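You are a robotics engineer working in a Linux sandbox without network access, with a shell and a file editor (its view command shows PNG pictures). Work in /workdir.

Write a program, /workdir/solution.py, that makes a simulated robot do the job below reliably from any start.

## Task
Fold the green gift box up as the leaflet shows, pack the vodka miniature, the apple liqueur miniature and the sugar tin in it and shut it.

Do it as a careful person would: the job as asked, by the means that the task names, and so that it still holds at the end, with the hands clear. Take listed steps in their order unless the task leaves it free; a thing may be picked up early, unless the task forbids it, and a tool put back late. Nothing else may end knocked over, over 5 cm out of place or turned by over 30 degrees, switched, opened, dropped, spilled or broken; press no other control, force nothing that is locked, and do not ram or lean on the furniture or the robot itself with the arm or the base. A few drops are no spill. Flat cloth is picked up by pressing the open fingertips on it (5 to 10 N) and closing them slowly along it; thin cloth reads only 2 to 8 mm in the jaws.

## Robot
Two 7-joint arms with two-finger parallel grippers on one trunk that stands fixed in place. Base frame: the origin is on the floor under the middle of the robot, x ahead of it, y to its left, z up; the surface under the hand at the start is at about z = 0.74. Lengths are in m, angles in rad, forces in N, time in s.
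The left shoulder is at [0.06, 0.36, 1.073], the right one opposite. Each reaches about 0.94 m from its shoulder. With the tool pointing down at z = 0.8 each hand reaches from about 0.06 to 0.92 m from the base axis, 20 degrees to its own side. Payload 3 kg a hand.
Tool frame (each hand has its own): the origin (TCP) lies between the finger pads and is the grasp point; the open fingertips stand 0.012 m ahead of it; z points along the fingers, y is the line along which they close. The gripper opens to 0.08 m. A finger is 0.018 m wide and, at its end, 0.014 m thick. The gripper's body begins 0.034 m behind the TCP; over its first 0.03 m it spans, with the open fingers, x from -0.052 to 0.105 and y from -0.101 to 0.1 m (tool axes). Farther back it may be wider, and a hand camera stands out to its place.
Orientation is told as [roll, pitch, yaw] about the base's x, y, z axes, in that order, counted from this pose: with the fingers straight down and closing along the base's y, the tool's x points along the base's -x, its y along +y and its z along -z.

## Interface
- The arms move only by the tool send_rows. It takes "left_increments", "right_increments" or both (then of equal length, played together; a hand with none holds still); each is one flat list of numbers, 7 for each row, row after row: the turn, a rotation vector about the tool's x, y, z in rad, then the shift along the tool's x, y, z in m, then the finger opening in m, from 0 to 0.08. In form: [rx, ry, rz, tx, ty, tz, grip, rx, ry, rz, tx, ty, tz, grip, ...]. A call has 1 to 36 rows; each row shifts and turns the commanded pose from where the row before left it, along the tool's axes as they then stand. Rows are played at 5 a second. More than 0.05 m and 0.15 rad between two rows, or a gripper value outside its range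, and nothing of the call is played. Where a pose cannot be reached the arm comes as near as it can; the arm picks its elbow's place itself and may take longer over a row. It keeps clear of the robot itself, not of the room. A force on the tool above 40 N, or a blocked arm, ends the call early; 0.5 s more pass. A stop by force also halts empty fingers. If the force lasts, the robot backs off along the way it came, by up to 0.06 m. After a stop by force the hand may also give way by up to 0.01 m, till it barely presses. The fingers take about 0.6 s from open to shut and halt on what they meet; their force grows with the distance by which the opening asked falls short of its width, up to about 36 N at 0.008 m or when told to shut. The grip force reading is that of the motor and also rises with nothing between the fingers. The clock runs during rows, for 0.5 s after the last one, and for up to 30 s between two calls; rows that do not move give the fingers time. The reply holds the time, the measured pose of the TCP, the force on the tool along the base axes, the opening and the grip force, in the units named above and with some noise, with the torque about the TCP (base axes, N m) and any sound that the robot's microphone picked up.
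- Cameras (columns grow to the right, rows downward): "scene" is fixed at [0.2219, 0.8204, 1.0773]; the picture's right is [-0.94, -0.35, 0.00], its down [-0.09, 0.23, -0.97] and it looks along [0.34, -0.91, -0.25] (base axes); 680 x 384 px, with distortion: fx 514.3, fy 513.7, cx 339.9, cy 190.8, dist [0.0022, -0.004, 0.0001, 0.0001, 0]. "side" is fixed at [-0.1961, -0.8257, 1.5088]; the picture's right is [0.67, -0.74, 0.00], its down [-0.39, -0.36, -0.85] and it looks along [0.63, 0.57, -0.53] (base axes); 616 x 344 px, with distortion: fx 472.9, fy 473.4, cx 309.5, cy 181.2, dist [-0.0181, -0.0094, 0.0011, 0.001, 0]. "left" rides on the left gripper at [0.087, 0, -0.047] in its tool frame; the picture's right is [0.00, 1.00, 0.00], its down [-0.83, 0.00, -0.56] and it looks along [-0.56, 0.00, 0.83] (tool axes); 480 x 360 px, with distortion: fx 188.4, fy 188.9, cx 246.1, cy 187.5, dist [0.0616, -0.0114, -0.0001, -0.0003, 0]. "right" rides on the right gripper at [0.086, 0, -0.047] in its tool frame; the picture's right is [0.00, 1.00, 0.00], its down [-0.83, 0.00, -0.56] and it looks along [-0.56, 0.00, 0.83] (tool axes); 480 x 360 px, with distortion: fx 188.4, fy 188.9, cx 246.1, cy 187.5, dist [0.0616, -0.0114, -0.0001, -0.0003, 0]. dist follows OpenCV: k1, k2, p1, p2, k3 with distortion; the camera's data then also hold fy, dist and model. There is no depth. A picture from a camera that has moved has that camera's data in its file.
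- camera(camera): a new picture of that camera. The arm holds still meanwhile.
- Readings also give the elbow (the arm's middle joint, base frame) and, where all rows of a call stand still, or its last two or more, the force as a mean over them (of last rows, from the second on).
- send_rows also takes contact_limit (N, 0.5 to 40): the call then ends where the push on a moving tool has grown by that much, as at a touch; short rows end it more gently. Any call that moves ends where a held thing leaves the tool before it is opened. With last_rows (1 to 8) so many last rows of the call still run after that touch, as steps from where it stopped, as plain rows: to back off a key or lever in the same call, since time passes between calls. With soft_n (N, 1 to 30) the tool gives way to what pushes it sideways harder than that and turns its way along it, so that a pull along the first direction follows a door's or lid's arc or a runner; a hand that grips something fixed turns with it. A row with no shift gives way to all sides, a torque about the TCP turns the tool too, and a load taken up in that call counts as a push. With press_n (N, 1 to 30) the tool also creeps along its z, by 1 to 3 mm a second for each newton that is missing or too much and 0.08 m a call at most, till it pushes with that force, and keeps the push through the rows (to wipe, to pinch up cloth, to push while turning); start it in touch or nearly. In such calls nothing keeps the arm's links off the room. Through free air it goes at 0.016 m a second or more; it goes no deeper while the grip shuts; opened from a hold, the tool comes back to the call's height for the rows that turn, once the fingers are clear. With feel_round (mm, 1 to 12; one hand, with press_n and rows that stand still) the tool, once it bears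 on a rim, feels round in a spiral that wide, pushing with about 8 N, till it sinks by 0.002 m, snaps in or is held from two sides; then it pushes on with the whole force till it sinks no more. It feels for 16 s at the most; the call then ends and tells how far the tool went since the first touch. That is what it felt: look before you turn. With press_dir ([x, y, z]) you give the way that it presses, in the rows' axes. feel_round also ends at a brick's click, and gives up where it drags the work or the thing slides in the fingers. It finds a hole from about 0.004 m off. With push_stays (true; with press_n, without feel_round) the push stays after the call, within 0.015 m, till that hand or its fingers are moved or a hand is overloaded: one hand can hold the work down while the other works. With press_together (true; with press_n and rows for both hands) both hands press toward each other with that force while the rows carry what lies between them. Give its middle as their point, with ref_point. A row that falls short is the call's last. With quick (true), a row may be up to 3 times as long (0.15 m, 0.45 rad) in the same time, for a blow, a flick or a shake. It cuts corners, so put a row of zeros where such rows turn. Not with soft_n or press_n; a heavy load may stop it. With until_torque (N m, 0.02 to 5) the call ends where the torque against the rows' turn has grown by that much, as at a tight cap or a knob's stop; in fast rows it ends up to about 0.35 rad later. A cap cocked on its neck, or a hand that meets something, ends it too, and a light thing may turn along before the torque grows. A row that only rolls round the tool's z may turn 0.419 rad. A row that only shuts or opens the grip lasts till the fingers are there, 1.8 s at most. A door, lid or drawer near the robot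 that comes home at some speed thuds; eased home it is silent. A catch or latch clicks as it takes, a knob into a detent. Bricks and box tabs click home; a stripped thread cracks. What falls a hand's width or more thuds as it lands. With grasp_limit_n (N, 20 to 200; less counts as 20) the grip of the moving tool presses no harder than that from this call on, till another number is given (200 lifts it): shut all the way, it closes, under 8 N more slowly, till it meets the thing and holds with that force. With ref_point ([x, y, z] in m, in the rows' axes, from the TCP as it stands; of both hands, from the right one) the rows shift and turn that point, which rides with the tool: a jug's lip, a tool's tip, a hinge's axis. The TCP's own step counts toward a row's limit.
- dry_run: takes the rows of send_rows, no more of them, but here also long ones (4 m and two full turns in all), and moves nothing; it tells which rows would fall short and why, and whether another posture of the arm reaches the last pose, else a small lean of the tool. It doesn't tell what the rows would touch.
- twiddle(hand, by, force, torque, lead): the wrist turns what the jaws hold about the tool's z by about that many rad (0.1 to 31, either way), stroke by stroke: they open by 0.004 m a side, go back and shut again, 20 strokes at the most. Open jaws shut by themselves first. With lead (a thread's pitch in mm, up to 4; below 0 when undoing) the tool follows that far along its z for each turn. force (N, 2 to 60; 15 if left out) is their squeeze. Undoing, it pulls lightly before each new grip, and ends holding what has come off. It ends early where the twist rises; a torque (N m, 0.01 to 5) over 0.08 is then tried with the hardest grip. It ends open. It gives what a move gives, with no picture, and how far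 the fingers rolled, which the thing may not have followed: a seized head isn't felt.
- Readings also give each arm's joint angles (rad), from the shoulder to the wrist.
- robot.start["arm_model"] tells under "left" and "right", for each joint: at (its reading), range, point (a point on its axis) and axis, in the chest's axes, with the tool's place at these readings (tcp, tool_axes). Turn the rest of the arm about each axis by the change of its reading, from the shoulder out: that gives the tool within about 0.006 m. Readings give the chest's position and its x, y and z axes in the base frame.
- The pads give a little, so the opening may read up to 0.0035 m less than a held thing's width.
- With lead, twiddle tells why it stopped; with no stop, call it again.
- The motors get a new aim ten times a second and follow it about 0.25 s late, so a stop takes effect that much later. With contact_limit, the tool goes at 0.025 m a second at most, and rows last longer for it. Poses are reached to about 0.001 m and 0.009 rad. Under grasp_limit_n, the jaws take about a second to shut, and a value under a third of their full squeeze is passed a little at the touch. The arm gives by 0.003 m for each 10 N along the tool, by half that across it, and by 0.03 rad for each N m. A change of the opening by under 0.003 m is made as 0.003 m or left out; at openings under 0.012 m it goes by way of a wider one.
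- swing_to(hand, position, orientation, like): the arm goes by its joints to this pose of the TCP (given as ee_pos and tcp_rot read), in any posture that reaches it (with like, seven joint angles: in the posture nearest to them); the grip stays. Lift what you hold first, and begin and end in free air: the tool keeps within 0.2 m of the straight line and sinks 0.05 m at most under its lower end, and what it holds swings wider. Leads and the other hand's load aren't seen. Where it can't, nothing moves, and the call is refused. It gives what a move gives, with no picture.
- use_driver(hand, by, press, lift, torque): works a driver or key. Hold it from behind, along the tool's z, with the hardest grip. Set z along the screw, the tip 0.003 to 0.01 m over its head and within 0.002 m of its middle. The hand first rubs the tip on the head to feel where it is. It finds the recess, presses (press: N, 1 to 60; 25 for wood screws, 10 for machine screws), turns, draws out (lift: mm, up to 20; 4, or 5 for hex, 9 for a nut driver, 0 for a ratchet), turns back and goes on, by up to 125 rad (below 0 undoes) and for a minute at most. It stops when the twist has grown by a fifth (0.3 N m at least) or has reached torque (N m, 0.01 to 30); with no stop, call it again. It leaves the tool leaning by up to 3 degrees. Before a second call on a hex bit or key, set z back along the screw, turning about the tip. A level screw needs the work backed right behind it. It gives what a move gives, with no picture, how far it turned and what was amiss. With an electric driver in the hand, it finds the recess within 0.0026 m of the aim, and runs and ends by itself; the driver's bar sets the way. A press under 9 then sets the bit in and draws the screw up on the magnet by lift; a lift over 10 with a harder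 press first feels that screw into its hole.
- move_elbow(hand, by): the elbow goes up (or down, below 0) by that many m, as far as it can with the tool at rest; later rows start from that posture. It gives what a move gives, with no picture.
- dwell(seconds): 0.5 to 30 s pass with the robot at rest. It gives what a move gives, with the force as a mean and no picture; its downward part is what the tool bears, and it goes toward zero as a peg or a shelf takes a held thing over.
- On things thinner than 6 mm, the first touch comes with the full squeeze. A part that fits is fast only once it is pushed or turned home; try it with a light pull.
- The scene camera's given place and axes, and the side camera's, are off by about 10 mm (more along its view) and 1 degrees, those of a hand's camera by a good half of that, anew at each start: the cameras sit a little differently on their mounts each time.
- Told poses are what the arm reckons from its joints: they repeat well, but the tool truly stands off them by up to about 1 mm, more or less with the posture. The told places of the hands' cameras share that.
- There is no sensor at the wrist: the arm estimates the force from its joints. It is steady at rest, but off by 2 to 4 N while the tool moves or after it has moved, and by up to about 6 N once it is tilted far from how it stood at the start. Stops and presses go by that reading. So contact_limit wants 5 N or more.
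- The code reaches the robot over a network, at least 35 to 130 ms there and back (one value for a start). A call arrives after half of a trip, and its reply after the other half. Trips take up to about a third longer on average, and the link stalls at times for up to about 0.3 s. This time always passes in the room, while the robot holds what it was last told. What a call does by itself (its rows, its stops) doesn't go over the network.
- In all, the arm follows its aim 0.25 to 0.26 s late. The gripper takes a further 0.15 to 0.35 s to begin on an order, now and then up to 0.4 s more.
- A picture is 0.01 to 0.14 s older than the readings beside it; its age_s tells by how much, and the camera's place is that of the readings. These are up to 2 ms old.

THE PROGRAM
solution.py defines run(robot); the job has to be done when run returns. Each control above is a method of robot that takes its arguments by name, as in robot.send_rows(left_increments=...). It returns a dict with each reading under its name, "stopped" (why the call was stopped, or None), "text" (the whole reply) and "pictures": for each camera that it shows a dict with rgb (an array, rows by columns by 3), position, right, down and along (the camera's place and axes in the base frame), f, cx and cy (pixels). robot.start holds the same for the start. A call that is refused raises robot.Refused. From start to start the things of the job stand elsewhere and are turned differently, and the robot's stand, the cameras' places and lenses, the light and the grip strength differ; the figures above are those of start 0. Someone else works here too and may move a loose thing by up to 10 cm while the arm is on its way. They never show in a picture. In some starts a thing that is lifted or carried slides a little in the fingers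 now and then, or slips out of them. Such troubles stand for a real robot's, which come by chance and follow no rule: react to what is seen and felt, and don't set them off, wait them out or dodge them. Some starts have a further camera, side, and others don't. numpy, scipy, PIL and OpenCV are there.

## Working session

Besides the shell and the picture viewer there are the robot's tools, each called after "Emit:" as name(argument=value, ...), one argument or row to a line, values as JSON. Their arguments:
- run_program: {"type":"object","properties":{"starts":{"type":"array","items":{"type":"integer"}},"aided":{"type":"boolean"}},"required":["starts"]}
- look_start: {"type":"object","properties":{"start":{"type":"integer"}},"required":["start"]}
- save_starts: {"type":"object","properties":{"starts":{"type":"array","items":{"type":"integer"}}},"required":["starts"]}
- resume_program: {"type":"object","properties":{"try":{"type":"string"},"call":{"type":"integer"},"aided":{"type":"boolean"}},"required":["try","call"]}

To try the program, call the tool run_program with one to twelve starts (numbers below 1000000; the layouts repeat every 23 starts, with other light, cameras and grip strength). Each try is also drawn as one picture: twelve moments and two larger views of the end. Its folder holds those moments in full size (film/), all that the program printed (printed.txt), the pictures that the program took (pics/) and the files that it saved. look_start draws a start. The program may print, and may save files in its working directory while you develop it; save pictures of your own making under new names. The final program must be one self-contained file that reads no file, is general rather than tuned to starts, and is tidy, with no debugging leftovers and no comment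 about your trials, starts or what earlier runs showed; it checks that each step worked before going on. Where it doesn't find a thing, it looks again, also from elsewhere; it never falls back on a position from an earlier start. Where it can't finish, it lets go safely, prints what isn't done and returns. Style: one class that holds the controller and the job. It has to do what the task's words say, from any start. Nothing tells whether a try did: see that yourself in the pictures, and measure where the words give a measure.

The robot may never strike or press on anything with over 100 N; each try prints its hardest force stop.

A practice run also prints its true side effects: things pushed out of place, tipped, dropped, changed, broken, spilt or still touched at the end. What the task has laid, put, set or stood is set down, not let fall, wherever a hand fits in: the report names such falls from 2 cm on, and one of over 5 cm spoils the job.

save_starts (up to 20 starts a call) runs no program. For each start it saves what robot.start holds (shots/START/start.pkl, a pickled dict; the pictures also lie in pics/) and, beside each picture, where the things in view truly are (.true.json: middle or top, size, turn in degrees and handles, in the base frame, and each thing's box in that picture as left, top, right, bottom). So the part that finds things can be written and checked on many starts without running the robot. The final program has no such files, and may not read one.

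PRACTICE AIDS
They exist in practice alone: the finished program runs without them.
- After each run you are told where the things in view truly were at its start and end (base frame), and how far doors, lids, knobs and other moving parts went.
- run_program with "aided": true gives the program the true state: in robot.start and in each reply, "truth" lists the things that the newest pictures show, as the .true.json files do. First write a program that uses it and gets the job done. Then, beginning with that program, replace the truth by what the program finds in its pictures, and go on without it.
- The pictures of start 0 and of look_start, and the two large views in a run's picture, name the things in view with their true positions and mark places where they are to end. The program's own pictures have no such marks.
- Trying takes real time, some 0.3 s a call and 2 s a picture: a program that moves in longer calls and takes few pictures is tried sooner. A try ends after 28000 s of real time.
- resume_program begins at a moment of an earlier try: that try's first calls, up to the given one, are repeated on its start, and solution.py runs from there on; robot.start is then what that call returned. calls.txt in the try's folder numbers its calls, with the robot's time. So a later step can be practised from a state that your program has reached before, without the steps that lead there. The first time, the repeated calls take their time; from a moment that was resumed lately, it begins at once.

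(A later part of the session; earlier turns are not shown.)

```bash
cd /workdir && sed -n 1,520p dev/main.py
```

```text
# ---------------------------------------------------------------------- hand poses, in the box's frame unless said otherwise

def watching(side):
    return pose((side * 225, -10, 170), outward(side, 18))


def corner(side, x, y, z):
    """The shut fingers, leaning outward, with the inner edge of their tips at this place."""
    return pose((side * x, y, z), outward(side, 25), (-9, 0, 12))


def front_grip(side, x, z=51.5):
    return pose((side * x, -61.6, z), outward(side))


def front_edge(side, x, angle, radius, below):
    """Jaws 44 mm apart, with the back of one fingertip this far below the front wall's middle plane."""
    c, s = polar(angle)
    return pose((side * x, -61.6 - radius * c - below * s, 1.5 + radius * s - below * c), outward(side), (0, -side * 36, 12))


def scoop(x, z, lean, y=190.0, roll=0.0):
    """The open jaws, leaning to the left, with the tip of the lower pad at this place."""
    return pose((-x, y, z), rx(roll) @ ry(-lean) @ ALONG, (0, 40, 12))


def wing_grip(wall, lid=0.0, out=0.0):
    return panel_poses({'back': wall, 'lid': lid, 'left wing': 8})['left wing'] @ pose((-122 - out, 195, 1.5), ry(-90) @ ALONG)


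def fingertips_on(place, axes):
    """The shut fingers with these axes, their tips touching a place on a panel from its outside."""
    return pose(place[:3, 3] - place[:3, 2] * (np.abs(place[:3, 2] @ axes[:, :2]) @ (9, 14)), axes, (0, 0, 12))


def behind_back_ear(side, wall, angle):
    """The hand keeps clear of the wing, and its fingertips end near the ear's foot, where they do not push the wall over."""
    yaw, lean, roll, radius, height = (np.interp(angle, (-10, 15, 55, 95, 145), values) for values in (
        (0, 5, 45, 45, 50), (23, 27, 26, 20, 20), (6, 2, 0, 0, 0), (58, 53, 46, 45, 45), (46, 36, 28, 20, 18)))
    ear = hand_of(side) + ' back ear'
    place = panel_poses({'back': wall, ear: angle})[ear] @ shift(side * (100 + radius), 61.6 + height)
    return raised(fingertips_on(place, rz(-side * yaw) @ rx(roll) @ outward(side, lean)), 27)


def ear_grip(wall, ear, out=0.0):
    grip = pose((-100, 97.6, 43.5), rx(-60) @ ALONG, (0, 0, out))
    return hinge((0, 61.6, 1.5), rx(wall)) @ hinge((-100, 0, 1.5), ry(ear - 90)) @ grip


def astride(side, lean, z=37.0):
    """The jaws on both faces of a rolled side."""
    return pose((side * 98.5, 0, z), ry(side * lean) @ ALONG)


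def on_inner_wall(wall, top, along):
    """A point on the outside of the inner wall, with the outer wall and both top creases at these angles."""
    inner = polar(wall + 2 * top)
    return (103.4, 1.5) + 62.9 * polar(wall) + 6.8 * polar(wall + top) + along * inner + 1.5 * np.array([inner[1], -inner[0]])


def grips_on(name, leaning):
    """The grips on a gift in its own frame, each with its lowest fingertip corner just off the table or higher."""
    leans = product((0, -13, 13), (0, -20, 20)) if leaning else [(0, 0)]
    grips = [grip @ pose((0, 0, 0), rx(roll) @ ry(pitch)) for roll, pitch in leans for grip in GIFTS[name].form.grips]
    return [raised(grip, np.abs(grip[2, :3]) @ (9, 46, 13)) for grip in grips]


KEPT = 0.6  # the share of a fold that a crease keeps once it has been held for some seconds
LOOKOUTS = ((420, 230, 380, 14), (470, 190, 340, 0), (560, 320, 340, 20), (440, 420, 340, 25))


def rows_between(A, B):
    return max(apart(A, B) / 45, np.linalg.norm(twist(A, B)) / 0.135)


class Trouble(Exception):
    pass


class GiftBox:
    def __init__(self, robot):
        self.robot = robot
        self.state = dict(robot.start)
        self.aim = {h: self.measured(h) for h in HANDS}
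        self.jaws = {h: 80.0 for h in HANDS}
        self.holding = {}
        self.clicks = self.setbacks = 0
        self.shape, self.loose = {}, []
        self.table = self.leaflet = None
        self.whites, self.gifts = {}, {}

    @property
    def box(self):
        return on_table(*(self.shape[k] for k in PLACE))

    # ------------------------------------------------------------------ control

    def call(self, control, **args):
        try:
            reply = getattr(self.robot, control)(**args)
        except self.robot.Refused as refusal:
            raise Trouble(str(refusal))
        self.state.update(reply)
        self.clicks += reply.get('text', '').count('click')
        return reply

    def measured(self, hand):
        axes = Rotation.from_euler('xyz', self.state[hand + '_tcp_rot']).as_matrix() @ DOWN
        return pose(np.array(self.state[hand + '_ee_pos']) * 1e3, axes)

    def width(self, hand):
        return self.state[hand + '_grip_width'] * 1e3

    def local(self, hand):
        return inverse(self.box) @ self.aim[hand]

    def play(self, ways, jaws=None, speed=200.0, **options):
        """Takes the hands through their poses (base frame) together, easing in and out."""
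        count = max(len(way) for way in ways.values())
        ways = {h: [self.aim[h]] + way + way[-1:] * (count - len(way)) for h, way in ways.items()}
        widths = {h: np.broadcast_to((jaws or {}).get(h, self.jaws[h]), count) for h in ways}
        length = [max(rows_between(w[i], w[i + 1]) for w in ways.values()) for i in range(count)]
        rows = []
        for i in range(count):
            before, after, marks = sum(length[:i]), sum(length[i + 1:]), [0.0]
            while len(marks) == 1 or marks[-1] < length[i] - 1e-9:
                starting = np.sqrt(0.44 * (before + marks[-1])) + 0.16
                ending = max(np.sqrt(0.44 * (length[i] - marks[-1] + after)) - 0.22, 0.06)
                marks.append(marks[-1] + min(speed / 225, 1.0, starting, ending))
            rows += [{h: (eased(h, blend(w[i], w[i + 1], m / marks[-1])), widths[h][i]) for h, w in ways.items()} for m in marks[1:]]
        while rows:
            rows = rows[self.send(rows[:36], **options):]

    def send(self, rows, **options):
        """Plays one call's rows and returns how many of them are done. A row on the way may fall short, the last one hardly."""
        args = {h + '_increments': [] for h in rows[0]}
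        for row in rows:
            for h, (T, width) in row.items():
                T = blend(self.aim[h], T, 1.1 / max(rows_between(self.aim[h], T), 1.1))
                step = self.aim[h][:3, :3].T @ (T[:3, 3] - self.aim[h][:3, 3])
                args[h + '_increments'] += [float(v) for v in (*twist(self.aim[h], T), *step / 1e3, width / 1e3)]
                self.aim[h], self.jaws[h] = T, width
        reply = self.call('send_rows', **args, **options)
        why, short = reply['stopped'], re.search(r'out of reach.*?row (\d+)', reply['text'])
        for h in HANDS:  # an arm that stays further off its aim than its load explains goes on from where it is
            if why or short or apart(self.measured(h), self.aim[h], 100) > 5 + 0.7 * np.linalg.norm(self.state[h + '_ft_force']):
                self.aim[h] = self.measured(h)
        if why:
            brushed = re.search(r'row (\d+) \((\w+) hand\).*left the tool', why)
            if not brushed or brushed[2] in self.holding:
                raise Trouble(why)
            return max(int(brushed[1]) - 1, 1)
        if short and int(short[1]) < len(rows):
            return int(short[1])
        if any(apart(self.measured(h), T) > 15 for h, (T, _) in rows[-1].items()):
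            raise Trouble('a pose was out of reach')
        return len(rows)

    def move(self, hand, *way, jaws=None, speed=200.0):
        """Takes one hand through poses given in the box's frame."""
        self.play({hand: [self.box @ T for T in way] or [self.aim[hand]]}, {} if jaws is None else {hand: jaws}, speed)

    def swing(self, hand, T):
        """Goes to a pose in free air. The elbow turns away from the other arm, or up if the hand is to lie flat.
        A large change of posture is made in stages, so that the hand keeps to the straight line."""
        start, joints = self.aim[hand], np.array(self.state[hand + '_joint angles'])
        elbow_out = (-0.8, 1.1, 1.15, 2.3, -1.35, 0.65, 0.9 - np.radians(inward_yaw(hand, T)))
        change = (elbow_out if T[2, 2] < -0.6 else (-1.5, 0.3, 1.4, 2.5, 1.1, 0.8, -1.0)) - joints
        for share in (1 / 3, 2 / 3, 1) if abs(change[4]) > 1.6 else (1,):
            via = eased(hand, blend(start, T, share))
            rpy = Rotation.from_matrix(via[:3, :3] @ DOWN).as_euler('xyz')
            try:
                reply = self.call('swing_to', hand=hand, position=(via[:3, 3] / 1e3).tolist(), orientation=rpy.tolist(),
                                  like=(joints + share * change).tolist())
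            except Trouble:
                return self.play({hand: [T]})
            if reply['stopped']:
                raise Trouble(reply['stopped'])
            self.aim[hand] = via

    def fly(self, hand, T):
        """Rises above everything on the table and swings to a pose up there."""
        if self.aim[hand][2, 3] < TABLE + 320:
            self.play({hand: [raised(self.aim[hand], TABLE + 330)]})
        self.swing(hand, raised(T, TABLE + 330))

    def come_in(self, side, T, jaws=None):
        """Steps aside from the box, turns the hand there and comes back from that side to a pose in free air."""
        hand, here, aside = hand_of(side), self.local(hand_of(side)), (side * 290, np.clip(T[1, 3], -10, 80))
        self.move(hand, raised(here, 150), pose((side * 290, np.clip(here[1, 3], -10, 80), max(here[2, 3], 170)), here[:3, :3]))
        self.swing(hand, self.box @ pose((*aside, max(T[2, 3], 170)), T[:3, :3]))
        self.move(hand, raised(T, 150), T, jaws=jaws)

    def pinch(self, hand, name, thickness=3.0):
        self.move(hand, jaws=0)
        self.holding[hand] = name
        self.check_grip(hand, thickness)

    def check_grip(self, hand, thickness):
        if abs(self.width(hand) - thickness) > 1.5 + thickness / 10:
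            raise Trouble(f'the {self.holding[hand]} is not between the fingers')

    def touch_down(self, hand, T):
        """Goes slowly to a pose, or as far as the first touch."""
        with suppress(Trouble):
            self.play({hand: [T]}, speed=25, contact_limit=12.0)

    def let_go(self, hand, width=30.0, rise=0.0):
        self.holding.pop(hand, None)
        self.play({hand: [self.aim[hand]]}, {hand: width})
        if rise:
            self.play({hand: [shift(z=rise) @ self.aim[hand]]})

    def wait(self, seconds):
        why = self.call('dwell', seconds=float(seconds))['stopped']
        if why:
            raise Trouble(why)

    def back_off(self):
        """Sets down what the hands carry, lets go of everything and draws them out of the work."""
        self.aim = {h: self.measured(h) for h in HANDS}
        for hand in HANDS[::-1]:
            if self.holding.get(hand) in GIFTS and self.width(hand) > 15:
                self.touch_down(hand, shift(z=TABLE + 15 - self.aim[hand][2, 3]) @ self.aim[hand])
            with suppress(Trouble):
                if self.width(hand) > self.jaws[hand] + 1 or hand in self.holding:
                    self.let_go(hand, min(self.width(hand) + 20, 80))
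                if self.aim[hand][2, 3] < TABLE + 260:
                    out = self.aim[hand] @ shift(z=-60)
                    self.play({hand: [out, raised(out, TABLE + 150)]}, speed=120)

    # ------------------------------------------------------------------ looking

    def views(self, *hands):
        pictures = {h: self.call('camera', camera=h)['pictures'][h] for h in hands or HANDS}
        return [make_view(h, picture, {g: (self.measured(g), self.width(g)) for g in HANDS}) for h, picture in pictures.items()]

    def overview(self, number=0):
        """Looks at the whole table with both hands, from another place after each setback."""
        x, y, z, lean = LOOKOUTS[(number + self.setbacks) % len(LOOKOUTS)]
        for side in sorted(SIDES, key=lambda side: -side * self.aim[hand_of(side)][1, 3]):
            self.fly(hand_of(side), pose((x, -side * y, TABLE + z), ry(lean) @ DOWN))
        if min(self.jaws.values()) < 80:
            self.play({h: [self.aim[h]] for h in HANDS}, dict.fromkeys(HANDS, 80))
        return self.views()

    def look(self, *changed, views=None):
        """Brings the box's place and creases up to date. Returns how far the box has moved."""
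        self.loose += [name for name in changed if name not in self.loose]
        result, before = track(views or self.views(), self.shape, self.loose, changed), self.box
        if result.share < 0.4:
            raise Trouble('the box is not clearly seen')
        self.shape = result.shape
        return apart(before, self.box, 100)

    def angle(self, name):
        return self.shape.get(name, 0.0)

    def panel(self, name, **angles):
        """A panel's pose in the box's frame, with some creases at other angles than they have now."""
        return panel_poses({**self.shape, **angles})[name]

    def hover(self, poses, jaws=None):
        """Brings the hands to poses near the box, and follows it if it is no longer where it was."""
        for _ in range(3):
            self.play({h: [self.box @ T] for h, T in poses.items()}, jaws)
            if self.look() < 12:
                return
        raise Trouble('the box does not stay in its place')

    def watch(self, *changed):
        for side in SIDES:
            if hand_of(side) not in self.holding:
                self.come_in(side, shift(z=110 if side > 0 and 'lid' in changed else 0) @ watching(side), jaws=80)
        try:
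            self.look(*changed)
        except Trouble:
            self.look(*changed, views=self.overview())
            raise

    def spot(self, name, views, z=0.0):
        found = find_gift(GIFTS[name], views, self.shape, self.table, self.whites, z)
        if found is not None:
            self.gifts[name] = found
        return found is not None

    def seek(self, name):
        if not any(self.spot(name, self.overview(number)) for number in range(len(LOOKOUTS))):
            raise Trouble(f'the {name} is nowhere to be seen')

    def survey(self):
        """Finds everything on the table, and calibrates both hand cameras on the flat blank."""
        views = self.overview() + self.overview(1)
        shape = search_box(views, {})
        hub = (placed(shape)[0] @ HUB)[:3, 3]
        for x, y, z, yaw, lean in ((-70, 150, 150, 0, 0), (0, 190, 130, 90, 15), (0, 110, 70, 90, 0)):
            self.play({hand_of(side): [pose(hub + (x, -side * y, z), rz(side * yaw) @ ry(-lean) @ DOWN)] for side in SIDES})
            views += self.views()
        self.shape, share, _ = calibrate(views, shape)
        if share < 0.65:
            raise Trouble('the blank is not clearly seen')
        self.table = find_table(views[:2], self.shape)
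        self.whites = {h: table_colour([view for view in views if view['name'] == h], self.shape, self.table) for h in HANDS}
        self.leaflet = find_leaflet(views[:4], self.shape, self.whites)
        for name in GIFTS:
            if not self.spot(name, views[:4]):
                self.seek(name)

    # ------------------------------------------------------------------ laying the blank out

    def hub(self):
        return np.array([*(self.box @ HUB)[:2, 3], self.shape['yaw']])

    def drag_to(self, goal):
        """Slides and turns the flat blank under one fingertip corner of each hand."""
        def fingers(place, z):
            return {hand_of(side): on_table(*place) @ pose((side * 100, 0, z), outward(side, 4) @ rx(4), (9, 14, 12)) for side in SIDES}

        for _ in range(12):
            start = self.hub()
            to_go = np.r_[goal[:2] - start[:2], wrap(goal[2] - start[2])]
            if np.linalg.norm(to_go[:2]) < 7 and abs(to_go[2]) < 2.5:
                return
            stroke = to_go / max(np.ceil(abs(to_go[2]) / 36), 1)
            first = np.r_[start[:2], -90 - stroke[2] / 2]
            for hand, T in fingers(first, 90).items():
                if self.aim[hand][2, 3] > TABLE + 150:
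                    self.fly(hand, T)
            self.play({h: [shift(z=60) @ T, T] for h, T in fingers(first, 8).items()}, dict.fromkeys(HANDS, 0))
            self.play({h: [T] for h, T in fingers(first, -1).items()}, speed=15)
            self.play({h: [fingers(first + s * stroke, -1)[h] for s in steps(0.2, 1, 0.2)] for h in HANDS}, speed=80)
            self.play({h: [shift(z=20) @ self.aim[h], T] for h, T in fingers((*(first + stroke)[:2], -90), 90).items()})
            x, y, _ = moved(on_table(*start + stroke), -HUB[:3, 3])
            self.shape.update(x=x, y=y, yaw=wrap(start[2] + stroke[2]))
            self.look()
        raise Trouble('the blank does not follow the fingers')

    def lay_out(self):
        route, in_the_way = plan_route(self.hub(), self.table, self.leaflet, self.gifts)
        swept = np.concatenate([moved(on_table(*place) @ inverse(HUB), at_height(RIM_POINT[::4], 0)) for place in along_route(route)])
        for name in in_the_way:
            self.seek(name)
            self.put_aside(name, swept, 95)
        if in_the_way:
            self.look(views=self.overview())
        for place in route[1:]:
            self.drag_to(place)

    # ------------------------------------------------------------------ folding

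    def crease(self, name, least, wanted, overbend, bent_along=()):
        """Overbends a crease, further each time, until it stays at `least` degrees or more."""
        target = wanted / KEPT
        for _ in range(4):
            if self.angle(name) >= least:
                return
            overbend(min(target, 166))
            self.shape[name] = wanted
            self.look(name, *bent_along)
            if self.angle(name) > least - 12:
                target += wanted - self.angle(name)
        if self.angle(name) < least - 3:
            raise Trouble(f'the {name} does not stay folded')

    def pry_front(self):
        """Pushes the front wall's edge up by friction, with a fingertip of the other hand behind the blank as a stop."""
        def stop(y, z):
            return pose((-side * 130, y, z), rx(-1.6) @ outward(-side), (0, side * 39, 12))

        side = -1 if self.shape['y'] > 70 and self.shape['x'] > 445 else 1
        hand, holder = hand_of(side), hand_of(-side)
        x = next(x for x in range(-70, 300, 5) if np.linalg.norm((moved(self.box, (side * x, -268, 0)) - SHOULDERS[holder])[:2]) > 125)
        edge = partial(front_edge, side, x, below=0.5)
        self.hover({holder: stop(125, 70), hand: shift(x=side * 70, z=55) @ edge(0, 70)}, {holder: 78, hand: 44})
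        self.play({holder: [self.box @ stop(125, 8)], hand: [self.box @ shift(z=z) @ edge(0, 70) for z in (40, 4)]})
        self.move(holder, stop(124.5, 2), stop(121.8, 0.6), stop(121.8, -3.5), speed=10)
        self.move(hand, edge(0, 66), edge(0, 58.5), speed=10)
        self.move(hand, *[edge(a, 58.5) for a in steps(3, 62, 4)], speed=20)
        self.wait(4)
        self.move(hand, edge(35, 95))
        self.stand_back()

    def overbend_front(self, target):
        def press(z):
            return pose((-50, 140, z), outward(-1, 4) @ rx(-3), (9, -54, 12))

        def behind(angle):
            if angle >= 90:
                return shift(y=1.6) @ front_edge(1, 40, angle, 50, 1.5)
            return shift(y=1.6, z=-np.interp(angle, (40, 90), (11, 12.7))) @ front_edge(1, 40, angle, 62.7, 1.5)

        ready = front_edge(1, 40, 0, 70, -4.5)
        self.play({'left': [self.box @ press(z) for z in (90, 8)], 'right': [self.box @ shift(z=z) @ ready for z in (100, 10)]},
                  {'left': 80, 'right': 44})
        self.move('left', press(-4), speed=15)
        self.move('right', ready, *[behind(a) for a in steps(15, target + 4, 7)], speed=60)
        self.wait(10)
        self.move('right', *[behind(a) for a in steps(target - 5, 70, 12)], speed=120)
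        self.stand_back()

    def stand_back(self):
        self.play({hand_of(side): [raised(self.aim[hand_of(side)], TABLE + 110), self.box @ watching(side)] for side in SIDES})

    def raise_front(self):
        self.watch('front')
        if self.angle('front') < 12:
            self.pry_front()
            self.look('front')
            if self.angle('front') < 12:
                raise Trouble('the front wall did not come up')
        self.crease('front', 86.5, 91, self.overbend_front, [hand + ' front ear' for hand in HANDS])

    def hold_front(self, side, x=25.0):
        hand = hand_of(side)
        self.move(hand, front_grip(side, 225, 160))
        self.hover({hand: front_grip(side, x, 125)}, {hand: 40})
        self.move(hand, front_grip(side, x))
        self.pinch(hand, 'front wall')
        self.shape['front'] = 90

    def leave_front(self, side):
        self.let_go(hand_of(side))
        self.move(hand_of(side), shift(z=80) @ self.local(hand_of(side)), front_grip(side, 225, 160), watching(side), jaws=[30, 80, 80])

    def take_wing(self):
        """Lifts the blank by its front wall until a finger gets under the lid's left wing, scoops that up and pinches it."""
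        rest = self.local('right')
        self.come_in(-1, scoop(175, 120, 60), jaws=80)
        self.move('left', scoop(162, 60, 25), scoop(158, 11, 25))
        self.move('right', shift(z=100 if self.angle('back') < 12 else 0) @ rest)
        self.move('left', scoop(137, 11, 25), scoop(133, 20, 31), speed=80)
        self.move('right', rest, speed=80)
        self.move('left', scoop(128, 34, 41), scoop(122, 55, 55, 188, 12), hinge((0, -61.6, 1.5), rx(18)) @ wing_grip(12, 6), speed=90)
        self.pinch('left', 'left wing')

    def fold_back(self):
        """Folds the back wall upright by the lid. Let go, it springs back half-way."""
        self.hold_front(1)
        self.look()
        self.take_wing()
        self.move('left', *[shift(z=1.5) @ wing_grip(a) for a in steps(57, 98, 7)], speed=90)
        self.wait(5)
        self.move('left', *[shift(z=1.5) @ wing_grip(a) for a in steps(90, 52, 7)], speed=120)
        self.let_go('left', 50)
        self.move('left', shift(z=10) @ wing_grip(52, out=60))
        self.leave_front(1)
        self.shape['back'] = 47
        self.watch('back')
        if self.angle('back') < 35:
            raise Trouble('the back wall did not come up')

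    def raise_back(self, *changed):
        self.watch('back', *changed)
        if self.angle('back') < 33:
            self.fold_back()

    def overbend_back_ear(self, side, target):
        hand, at = hand_of(side), partial(behind_back_ear, side, self.angle('back'))
        start = max(self.angle(hand + ' back ear') - 10, 0) - 10
        self.move(hand, shift(x=side * 70, z=90) @ at(start), shift(x=side * 35) @ at(start), at(start), jaws=0)
        self.move(hand, *[at(a) for a in steps(start + 8, target, 12)], speed=90)
        self.wait(7)
        self.move(hand, *[at(a) for a in steps(135, 65, 18)], shift(side * 60, -20, 70) @ at(65), watching(side))

    def overbend_front_ear(self, side, target):
        def at(angle, z=42.0):
            c, s = polar(angle)
            x, y = (100, -62.3) + np.interp(angle, (90, 140), (34, 46)) * polar(angle) + (1.5 + 14 * abs(c)) * np.array([s, -c])
            return corner(side, x, y, z)

        hand = hand_of(side)
        self.move(hand, corner(side, 85, -97, 100), corner(side, 85, -97, 42), jaws=0)
        self.move(hand, *[at(a) for a in steps(-50, target, 12)], speed=90)
        self.wait(7)
        self.move(hand, *[at(a) for a in steps(135, 65, 18)], at(65, 100), watching(side))

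    def fold_ears(self, side):
        hand = hand_of(side)
        self.raise_back(hand + ' back ear', hand + ' front ear')
        self.hold_front(-side, 76)
        self.look()
        self.crease(hand + ' front ear', 82, 88, partial(self.overbend_front_ear, side))
        self.crease(hand + ' back ear', 82, 88, partial(self.overbend_back_ear, side), ['back'])
        if side > 0:
            self.start_side(side)
        self.leave_front(-side)

    def start_side(self, side):
        """Tips the blank up by its front wall to get under a side, and bends that far enough for a finger to get behind it."""
        def at(angle):
            x, z = (103.4, 1.5) + 112 * polar(angle)
            return corner(side, x, -25, z)

        hand, holder, wall = hand_of(side), hand_of(-side), hand_of(side) + ' wall'
        if self.angle(wall) < 18:
            rest = self.local(holder)
            self.play({hand: [self.box @ corner(side, 259, -25, 110)], holder: [self.box @ shift(z=58) @ rest]}, {hand: 0})
            self.move(hand, corner(side, 246, -25, 22), corner(side, 225.5, -25, 22), speed=120)
            self.move(holder, rest, speed=80)
            self.move(hand, *[at(a) for a in steps(16, 64, 8)], speed=90)
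            self.wait(3)
            self.move(hand, *[at(a) for a in steps(56, 32, 8)], corner(side, 235, -25, 70), corner(side, 235, -25, 140), watching(side))
            self.shape.update({wall: 27, hand + ' top': 8})
            self.look(wall, hand + ' top')
        if self.angle(wall) < 18:
            raise Trouble(f'the {wall} did not come up')

    def hold_back(self):
        """Draws the back wall upright again by its left ear, and keeps hold of it."""
        start, ear, end = self.angle('back'), self.angle('left back ear'), 89
        self.come_in(-1, ear_grip(start, ear, 90), jaws=30)
        self.move('left', ear_grip(start, ear, 50), ear_grip(start, ear))
        self.pinch('left', 'back ear')
        self.move('left', *[ear_grip(a, np.interp(a - start, (0, 25), (ear, 65))) for a in steps(start + 5, end, 6)], speed=90)
        self.leave_front(1)
        self.shape.update({'back': 88, 'left back ear': 65})
        for _ in range(3):
            self.look('back')
```

```bash
cd /workdir && sed -n 520,900p dev/main.py
```

```text
            self.look('back')
            if self.angle('back') > 86.5:
                return
            end += min(89 - self.angle('back'), 10)
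            self.move('left', ear_grip(end, 65), speed=40)
        raise Trouble('the back wall does not stand upright')

    def roll_side(self, side):
        """Rolls a side up and over its ears."""
        def finger(x, z, width, lean, back=0.0):
            return pose((side * x, 0, z), ry(side * lean) @ ALONG, (0, side * (width / 2 + back), 12))

        def push(wall, top):
            x, z = on_inner_wall(wall, top, 43)
            return finger(max(x, on_inner_wall(wall, top, 61)[0]), z, 44, 12, 14)

        def shove(x):
            return finger(x, 44, -80, 40)

        hand = hand_of(side)
        if self.angle(hand + ' wall') < 38:
            self.come_in(side, finger(245, 42, 44, 12, 14), jaws=44)
            self.move(hand, *[push(*a) for a in ((20, 2), (30, 2), (42, 4), (55, 6), (70, 10), (84, 15), (88, 25), (90, 35), (90, 45))], speed=65)
            tops = steps(50, 80, 5)
        else:  # a side that has sprung back stays curled, so the outer finger has to lead
            self.come_in(side, shove(210), jaws=80)
            self.move(hand, shove(106), speed=50)
            tops = steps(65, 80, 5)
        self.shape.update({hand + ' wall': 50, hand + ' top': 50, hand + ' inner': 55})
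        points = [on_inner_wall(90, top, 29 + (top - 45) / 5) for top in tops]
        self.move(hand, *[finger(x, z, 109 - x, np.interp(top, (55, 80), (12, 0))) for top, (x, z) in zip(tops, points)],
                  jaws=[109 - x for x, _ in points], speed=20)
        self.latch_side(side)
        self.seat_side(side)

    def latch_side(self, side):
        """Squeezes and rocks a rolled side. Leaning outward lifts its tabs off the floor, leaning inward drives them into their slots."""
        hand, squeeze = hand_of(side), partial(astride, side)
        self.move(hand, shift(x=-side * 4) @ squeeze(-9), jaws=30, speed=60)
        self.move(hand, jaws=0)
        for _ in range(8):
            self.move(hand, squeeze(-9), squeeze(1))
            if self.width(hand) < 9.6:
                break
        for _ in range(4):
            self.move(hand, squeeze(-14))
            if self.clicks < 2:
                self.move(hand, jaws=15)
                self.move(hand, squeeze(-10, 29), speed=20)
            if self.clicks >= 2:
                return
            self.move(hand, squeeze(-5))
            self.move(hand, jaws=0)
        raise Trouble(f'the tabs of the {hand} side did not click in')

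    def seat_side(self, side):
        """Presses the palm on a latched side, harder each time, until it has sunk home or bears a firm push."""
        hand = hand_of(side)
        self.move(hand, jaws=15)
        self.move(hand, astride(side, 0), astride(side, 0, 30), speed=20)
        proud = self.measured(hand)[2, 3]
        for depth in (7, 9, 11, 13):
            self.move(hand, astride(side, 0, proud - TABLE - depth), speed=15)
            if self.measured(hand)[2, 3] < proud - 1.4 or self.state[hand + '_ft_force'][2] > 23:
                break
        self.move(hand, astride(side, 0))
        self.let_go(hand, 40, 65)
        self.move(hand, shift(x=side * 60) @ astride(side, 0, 142))

    def roll_right_side(self):
        self.raise_back('right wall', 'right top', 'right inner')
        self.hold_front(1, 70)
        self.look()
        self.hold_back()
        self.roll_side(1)
        self.move('left', *[hinge((-100, 61.6, 0), rz(a)) @ self.local('left') for a in (7, 15)], speed=90)
        self.let_go('left', 20)
        self.move('left', pose((-108, -3, 85), ALONG), pose((-150, -3, 125), ALONG))

    def roll_left_side(self):
        self.watch('left back ear', 'left wall', 'left top', 'left inner')
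        self.hold_front(1, 70)
        self.look()
        self.start_side(-1)
        self.roll_side(-1)
        self.leave_front(1)

    def close_side(self, hand, roll):
        """A side is closed for good once both its tabs have been heard to click."""
        if self.clicks < 2:
            roll()
        fixed = {f'{hand} {crease}': 90 for crease in ('wall', 'top', 'inner', 'back ear', 'front ear')}
        self.shape.update({'left back ear': 86, **fixed})
        self.loose = [name for name in self.loose if name not in fixed]

    # ------------------------------------------------------------------ packing

    def card(self):
        poses = placed(self.shape)[RIM_PANEL]
        return np.einsum('nij,nj->ni', poses[:, :3, :2], RIM_POINT) + poses[:, :3, 3]

    def best_hold(self, name, holds, jaws=64):
        """Of these poses in the gift's frame, the one that keeps clear of everything with the least lean and turn.
        Returns by how much it fails to, the hand and the pose."""
        def rating(hold):
            way = [shift(z=z) @ self.gifts[name] @ hold for z in (0, 35, 70, 160, 310)]
            return max(max(3 * (6 - clearance(T, jaws, obstacles)), strain(hand, T)) for T in way), 6 * np.hypot(*hold[2, :2]) + way[0][0, 0]

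        others = [moved(T, GIFTS[other].form.solid) for other, T in self.gifts.items() if other != name]
        obstacles = np.concatenate([self.card(), moved(self.leaflet, TENT), *others])
        hand = 'left' if self.gifts[name][1, 3] > self.shape['y'] else 'right'
        best = min(holds, key=rating)
        return rating(best)[0], hand, best

    def come_over(self, name, holds, jaws=64):
        """Brings a hand high above a gift and the other one out of its way. Returns that hand and its pose on the gift."""
        fault, hand, hold = self.best_hold(name, holds, jaws)
        if fault > 20:
            raise Trouble(f'there is no room for a hand at the {name}')
        idle = 1 if hand == 'left' else -1
        self.fly(hand_of(idle), pose((500, self.shape['y'] - idle * 420, 0), rz(60 * idle) @ DOWN))
        self.fly(hand, self.gifts[name] @ hold)
        return hand, hold

    def pick(self, name, leaning=False):
        """Takes a gift off the table. Returns the hand and the gift's pose in it."""
        hand, grip = self.come_over(name, grips_on(name, leaning))
        for height in (180, 70, 45, 110, 70):
            expected, target = self.gifts[name], self.gifts[name] @ grip
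            above = shift(z=height) @ target
            self.play({hand: [raised(above, self.aim[hand][2, 3]), above]}, {hand: 80})
            seen = self.spot(name, self.views(hand))
            grip = min(grip, hinge(grip[:3, 3], rz(180)) @ grip, key=lambda other: apart(target, self.gifts[name] @ other, 50))
            if apart(target, self.gifts[name] @ grip, 50) > 35:
                raise Trouble(f'the {name} is no longer where it was')
            if seen and height < 120 and apart(expected, self.gifts[name], 50) < 8:
                break
        else:
            raise Trouble(f'the {name} is not clearly seen')
        self.play({hand: [shift(z=z) @ self.gifts[name] @ grip for z in (35, 0)]}, {hand: 64}, speed=80)
        self.pinch(hand, name, GIFTS[name].form.width)
        self.play({hand: [shift(z=35) @ self.aim[hand]]})
        return hand, inverse(grip)

    def in_hand(self, hand, held):
        """Where the gift lies in the hand now, since it may have slid or tipped between the pads."""
        name = self.holding[hand]
        found = fit_gift(GIFTS[name], self.views(hand), self.shape, self.whites,
                         lambda x, z, pitch: self.measured(hand) @ pose((x, 0, z), ry(pitch)) @ held, [(0, 0, 0)], (2, 2, 4))
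        return held if found is None else inverse(self.measured(hand)) @ found

    def set_down(self, hand, held, place, axes, lowest):
        """Lowers the gift until it touches down with its middle over a place, lets go and rises."""
        form = GIFTS[self.holding[hand]].form
        bottom = moved(pose((0, 0, 0), axes) @ held, form.solid)[:, 2].min()
        down = raised(pose(place - (*(axes @ held[:3, 3])[:2], bottom), axes), lowest)
        self.play({hand: [raised(down, self.aim[hand][2, 3]), shift(z=26) @ down]})
        self.check_grip(hand, form.width)
        self.touch_down(hand, down)
        self.let_go(hand, self.width(hand) + 9)
        out = self.aim[hand] @ shift(z=-30)
        self.play({hand: [out, shift(z=70) @ out]})

    def draw_out(self, name):
        """Slides a gift that lies too near the box for any grip off to the side, under the corner of a fingertip."""
        top = GIFTS[name].form.solid[:, 2].max()
        presses = [pose((6, -6 * s, top - 3.5), outward(1, 20) @ rx(4 * s), (9, 14 * s, 12)) for s in SIDES]
        hand, press = self.come_over(name, [pose((0, 0, 0), rz(yaw)) @ T for T in presses for yaw in range(0, 360, 10)], 0)
        start = inverse(self.box) @ self.gifts[name] @ press
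        self.move(hand, shift(z=35) @ start, jaws=0)
        self.touch_down(hand, self.box @ start)
        self.move(hand, shift(x=np.sign(start[0, 3]) * 235 - start[0, 3]) @ self.local(hand), speed=50)
        self.seek(name)

    def put_aside(self, name, keep_off, distance):
        """Lays a gift on the nearest free part of the table that is this far from some points."""
        hand, held = self.pick(name, leaning=True)
        spots = moved(self.table, [(x, y, 0) for x in range(70, 560, 10) for y in range(45, 1200, 10)])
        others = [T[:3, 3] for other, T in self.gifts.items() if other != name]
        axes = rz(-yaw_of(self.aim[hand] @ pose((0, 0, 0), DOWN))) @ self.aim[hand][:3, :3]
        faults = [least - cKDTree(np.array(points)[:, :2]).query(spots[:, :2])[0]
                  for points, least in ((keep_off, distance), (moved(self.leaflet, TENT), 120), (others, 115))]
        wrists = [spots - 207 * T[:3, 2] - SHOULDERS[hand] for T in (self.aim[hand], axes, DOWN)]
        faults += [np.abs(np.hypot(*wrist.T[:2]) - 510) - 170 for wrist in wrists]
        spot = spots[np.argmin(20 * np.max(faults, axis=0, initial=0) + np.linalg.norm(spots - self.gifts[name][:3, 3], axis=1))]
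        self.play({hand: [pose((*spot[:2], self.aim[hand][2, 3]), self.aim[hand][:3, :3])]})
        self.set_down(hand, self.in_hand(hand, held), spot, axes, TABLE + inverse(held)[2, 3])
        self.play({hand: [pose(spot + (0, 0, 125), DOWN)]})
        if not self.spot(name, self.views(hand)):
            raise Trouble(f'the {name} is not where it was laid')

    def in_box(self, name):
        return moved(inverse(self.box) @ self.gifts[name], GIFTS[name].form.solid)

    def packed(self, name):
        return (np.abs(self.in_box(name)[:, :2]) < (102, 68)).all()

    def free_slot(self, name):
        """Which of the three places side by side in the box the other gifts leave most free."""
        x, y, _ = np.concatenate([self.in_box(other) for other in GIFTS if other != name]).T
        return min(GIFTS[name].slots, key=lambda slot: np.sum((np.abs(x - 50 * slot) < 23) & (np.abs(y) < 60)))

    def pack(self, name):
        self.seek(name)
        self.look()
        if self.packed(name):
            return
        if self.best_hold(name, grips_on(name, True))[0] > 10:
            self.draw_out(name)
        if self.best_hold(name, grips_on(name, False))[0] > 0:
            self.put_aside(name, self.card(), 135)
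        hand, held = self.pick(name)
        slot, here = self.free_slot(name), self.local(hand)
        out = np.sign(here[0, 3]) * 275
        detour = [pose((out, here[1, 3], here[2, 3]), here[:3, :3]), pose((out, 0, here[2, 3]), here[:3, :3])]
        self.move(hand, *detour, pose((out, -15, here[2, 3]), ALONG), pose((0.8 * out, -15, 108), ALONG))
        self.look()
        held, axes = self.in_hand(hand, held), self.box[:3, :3] @ ry(-12 * slot) @ ALONG
        self.set_down(hand, held, moved(self.box, (50 * slot, 3 * abs(slot), 4)), axes, TABLE + (26 if slot else 36))
        self.move(hand, pose((50 * slot, -15, 150), ALONG), jaws=80)
        if not self.spot(name, self.views(hand), 3) or not self.packed(name):
            raise Trouble(f'the {name} is not seen in the box')

    # ------------------------------------------------------------------ shutting

    def tuck_grip(self, side, out=0.0, **angles):
        return self.panel('tuck', **angles) @ pose((side * 30, 286 + out, 1.5), rx(-90) @ outward(side))

    def hold_tuck(self, side):
        hand = hand_of(side)
        self.come_in(side, self.tuck_grip(side, 75), jaws=50)
        if self.look() > 12:
            raise Trouble('the box is no longer where it was')
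        self.move(hand, self.tuck_grip(side, 50), self.tuck_grip(side))
        self.pinch(hand, 'tuck flap')

    def overbend_wing(self, side, target):
        def at(angle):
            return fingertips_on(self.panel(hand + ' wing', **{hand + ' wing': angle}) @ shift(side * 128, 192), axes)

        hand, axes = hand_of(side), rz(-side * 15) @ ry(side * 60) @ ALONG
        self.come_in(side, shift(x=side * 70, z=40) @ at(-25), jaws=0)
        self.move(hand, shift(x=side * 45) @ at(-25), at(-25))
        self.move(hand, *[at(a) for a in steps(-15, target, 12)], speed=90)
        self.wait(7)
        self.move(hand, *[at(a) for a in steps(140, 65, 18)], shift(x=side * 110, z=60) @ at(65))

    def fold_wing(self, side):
        wing, holder = hand_of(side) + ' wing', hand_of(-side)
        self.watch(wing, 'lid')
        self.hold_tuck(-side)
        self.crease(wing, 76, 91, partial(self.overbend_wing, side))
        self.let_go(holder, 40, 70)

    def hold_wall(self):
        down = pose((-105, 0, 66), outward(-1, 38), (-3, 0, 12))
        self.move('left', shift(x=-40, z=40) @ down, shift(x=-10, z=15) @ down, shift(z=4) @ down, jaws=70)
        self.move('left', shift(z=-7) @ down, speed=15)

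    def leave_wall(self):
        self.move('left', self.local('left') @ shift(z=-60), watching(-1))

    def overbend_tuck(self, target):
        """Bends the tuck flap in the jaws. The lid leans back meanwhile, so that the hand clears the front wall."""
        def at(angle, out=0.0):
            return self.tuck_grip(1, out, lid=np.interp(angle, (65, 100), (self.angle('lid'), -10)), tuck=min(angle, 100))

        self.hold_tuck(1)
        self.hold_wall()
        self.move('right', *[at(a) for a in steps(self.angle('tuck'), target, 8)], speed=120)
        self.wait(7)
        self.move('right', *[at(a) for a in steps(target - 8, 58, 8)])
        self.let_go('right', 40)
        self.move('right', at(58, 50), shift(z=60) @ at(30, 50))
        self.leave_wall()

    def open_lid(self):
        """Pushes a lid that has sprung back upright again, by the edge of its tuck flap."""
        def at(lid):
            return pose(moved(self.panel('tuck', lid=lid), (20, 300, 1.5)), rx(15) @ outward(1), (0, -14, 0))

        first = shift(y=-18) @ at(self.angle('lid'))
        self.hold_wall()
        self.move('right', shift(x=200, z=50) @ first, shift(z=50) @ first, first, jaws=0)
        self.move('right', *[at(a) for a in steps(self.angle('lid'), -14, 8)], speed=60)
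        self.wait(7)
        self.move('right', shift(y=-30) @ at(-14), shift(y=-30, z=60) @ at(-14))
        self.leave_wall()
        self.shape['lid'] = 0
        self.watch('lid', 'tuck')
        if self.angle('lid') > 20:
            raise Trouble('the lid does not stand open')

    def on_lid(self, lid, tilt, width, reach=49.0):
        """The rear fingertip on the lid this far from its crease, and the hand tilted forward from square to it."""
        return self.panel('lid', lid=lid) @ pose((0, 124.6 + reach, 0), rx(180 + tilt) @ outward(1), (0, -width / 2, 12))

    def tuck_in(self):
        """Takes the lid down by its corner, wedged between the fingertips, and steers the tuck flap in behind the front wall."""
        def wedge(lid):
            tuck = 111 - (111 - self.angle('tuck')) * np.interp(lid, (self.angle('lid'), 56), (1, 0)) ** 1.5
            front = moved(self.panel('tuck', lid=lid, tuck=tuck), (0, 287, 0))
            depth = moved(inverse(self.panel('lid', lid=lid)), front)[2] - 1
            tilt = np.degrees(np.arcsin(depth / 70)) + self.angle('back') + lid - 180
            return pose(front, rx(max(tilt, -20)) @ outward(1), (0, 35, 12))

        self.hold_wall()
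        self.move('right', raised(self.local('right'), 270), shift(z=45) @ wedge(self.angle('lid')), jaws=70)
        if self.look() > 12:
            raise Trouble('the box is no longer where it was')
        entered = 157 - self.angle('back')
        self.move('right', *[wedge(a) for a in steps(self.angle('lid'), entered, 5)], speed=70)
        self.shape.update({'lid': 40, 'tuck': 62})
        handover = ((2, 26, 73), (5, 16, 76), (8, 6, 80), (11, -1, 80))
        self.move('right', *[self.on_lid(entered + more, tilt, width) for more, tilt, width in handover],
                  jaws=[width for *_, width in handover], speed=120)
        self.move('right', *[self.on_lid(a, -1, 80) for a in steps(entered + 11, entered + 22, 4)], speed=40)
        self.wait(5)
        self.play({'right': [shift(z=50) @ self.aim['right']]})
        self.leave_wall()

    def shut_lid(self):
        self.watch('lid', 'tuck')
        if self.angle('lid') < 66:
            if self.angle('lid') > 20:
                self.open_lid()
            self.crease('tuck', 42, 60, self.overbend_tuck, ['lid'])
            self.tuck_in()
            self.shape.update({'back': 91, 'lid': 89, 'tuck': 90})
            self.watch('lid', 'tuck')
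        if self.angle('lid') < 66:
            raise Trouble('the tuck flap did not go in')
        self.move('right', shift(z=70) @ self.on_lid(80, 6, 0, 92), self.on_lid(self.angle('lid') - 6, 6, 0, 92), jaws=0)
        self.move('right', self.on_lid(182.5 - self.angle('back'), 6, 0, 92), speed=20)
        self.wait(5)
        self.play({'right': [shift(z=120) @ self.aim['right']]})
        self.wait(5)
        self.watch('lid')
        if self.angle('back') + self.angle('lid') < 175:
            raise Trouble('the lid does not stay shut')

    # ------------------------------------------------------------------ the job

    def agenda(self):
        return [('find the things', self.survey), ('lay the blank out', self.lay_out),
                ('raise the front wall', self.raise_front), ('raise the back wall', self.raise_back),
                *[(f'fold the {hand_of(side)} ears in', partial(self.fold_ears, side)) for side in SIDES],
                ('close the right side', partial(self.close_side, 'right', self.roll_right_side)),
                ('close the left side', partial(self.close_side, 'left', self.roll_left_side)),
                *[(f'pack the {name}', partial(self.pack, name)) for name in GIFTS],
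                *[(f'bend the {hand_of(side)} wing', partial(self.fold_wing, side)) for side in (1, -1)], ('shut the lid', self.shut_lid)]

    def attempt(self, what, step):
        self.clicks = self.setbacks = 0
        while self.setbacks < 6:
            try:
                step()
                return True
            except (Trouble, ValueError, cv2.error) as trouble:
                print(f'Could not {what}: {trouble}')
                self.setbacks += 1
                self.back_off()
        return False

    def run(self):
        todo = self.agenda()
        while todo and self.attempt(*todo[0]):
            todo.pop(0)
        print('Not done: ' + '; '.join(what for what, _ in todo) if todo else 'The box is folded, packed and shut.')


def run(robot):
    GiftBox(robot).run()
```

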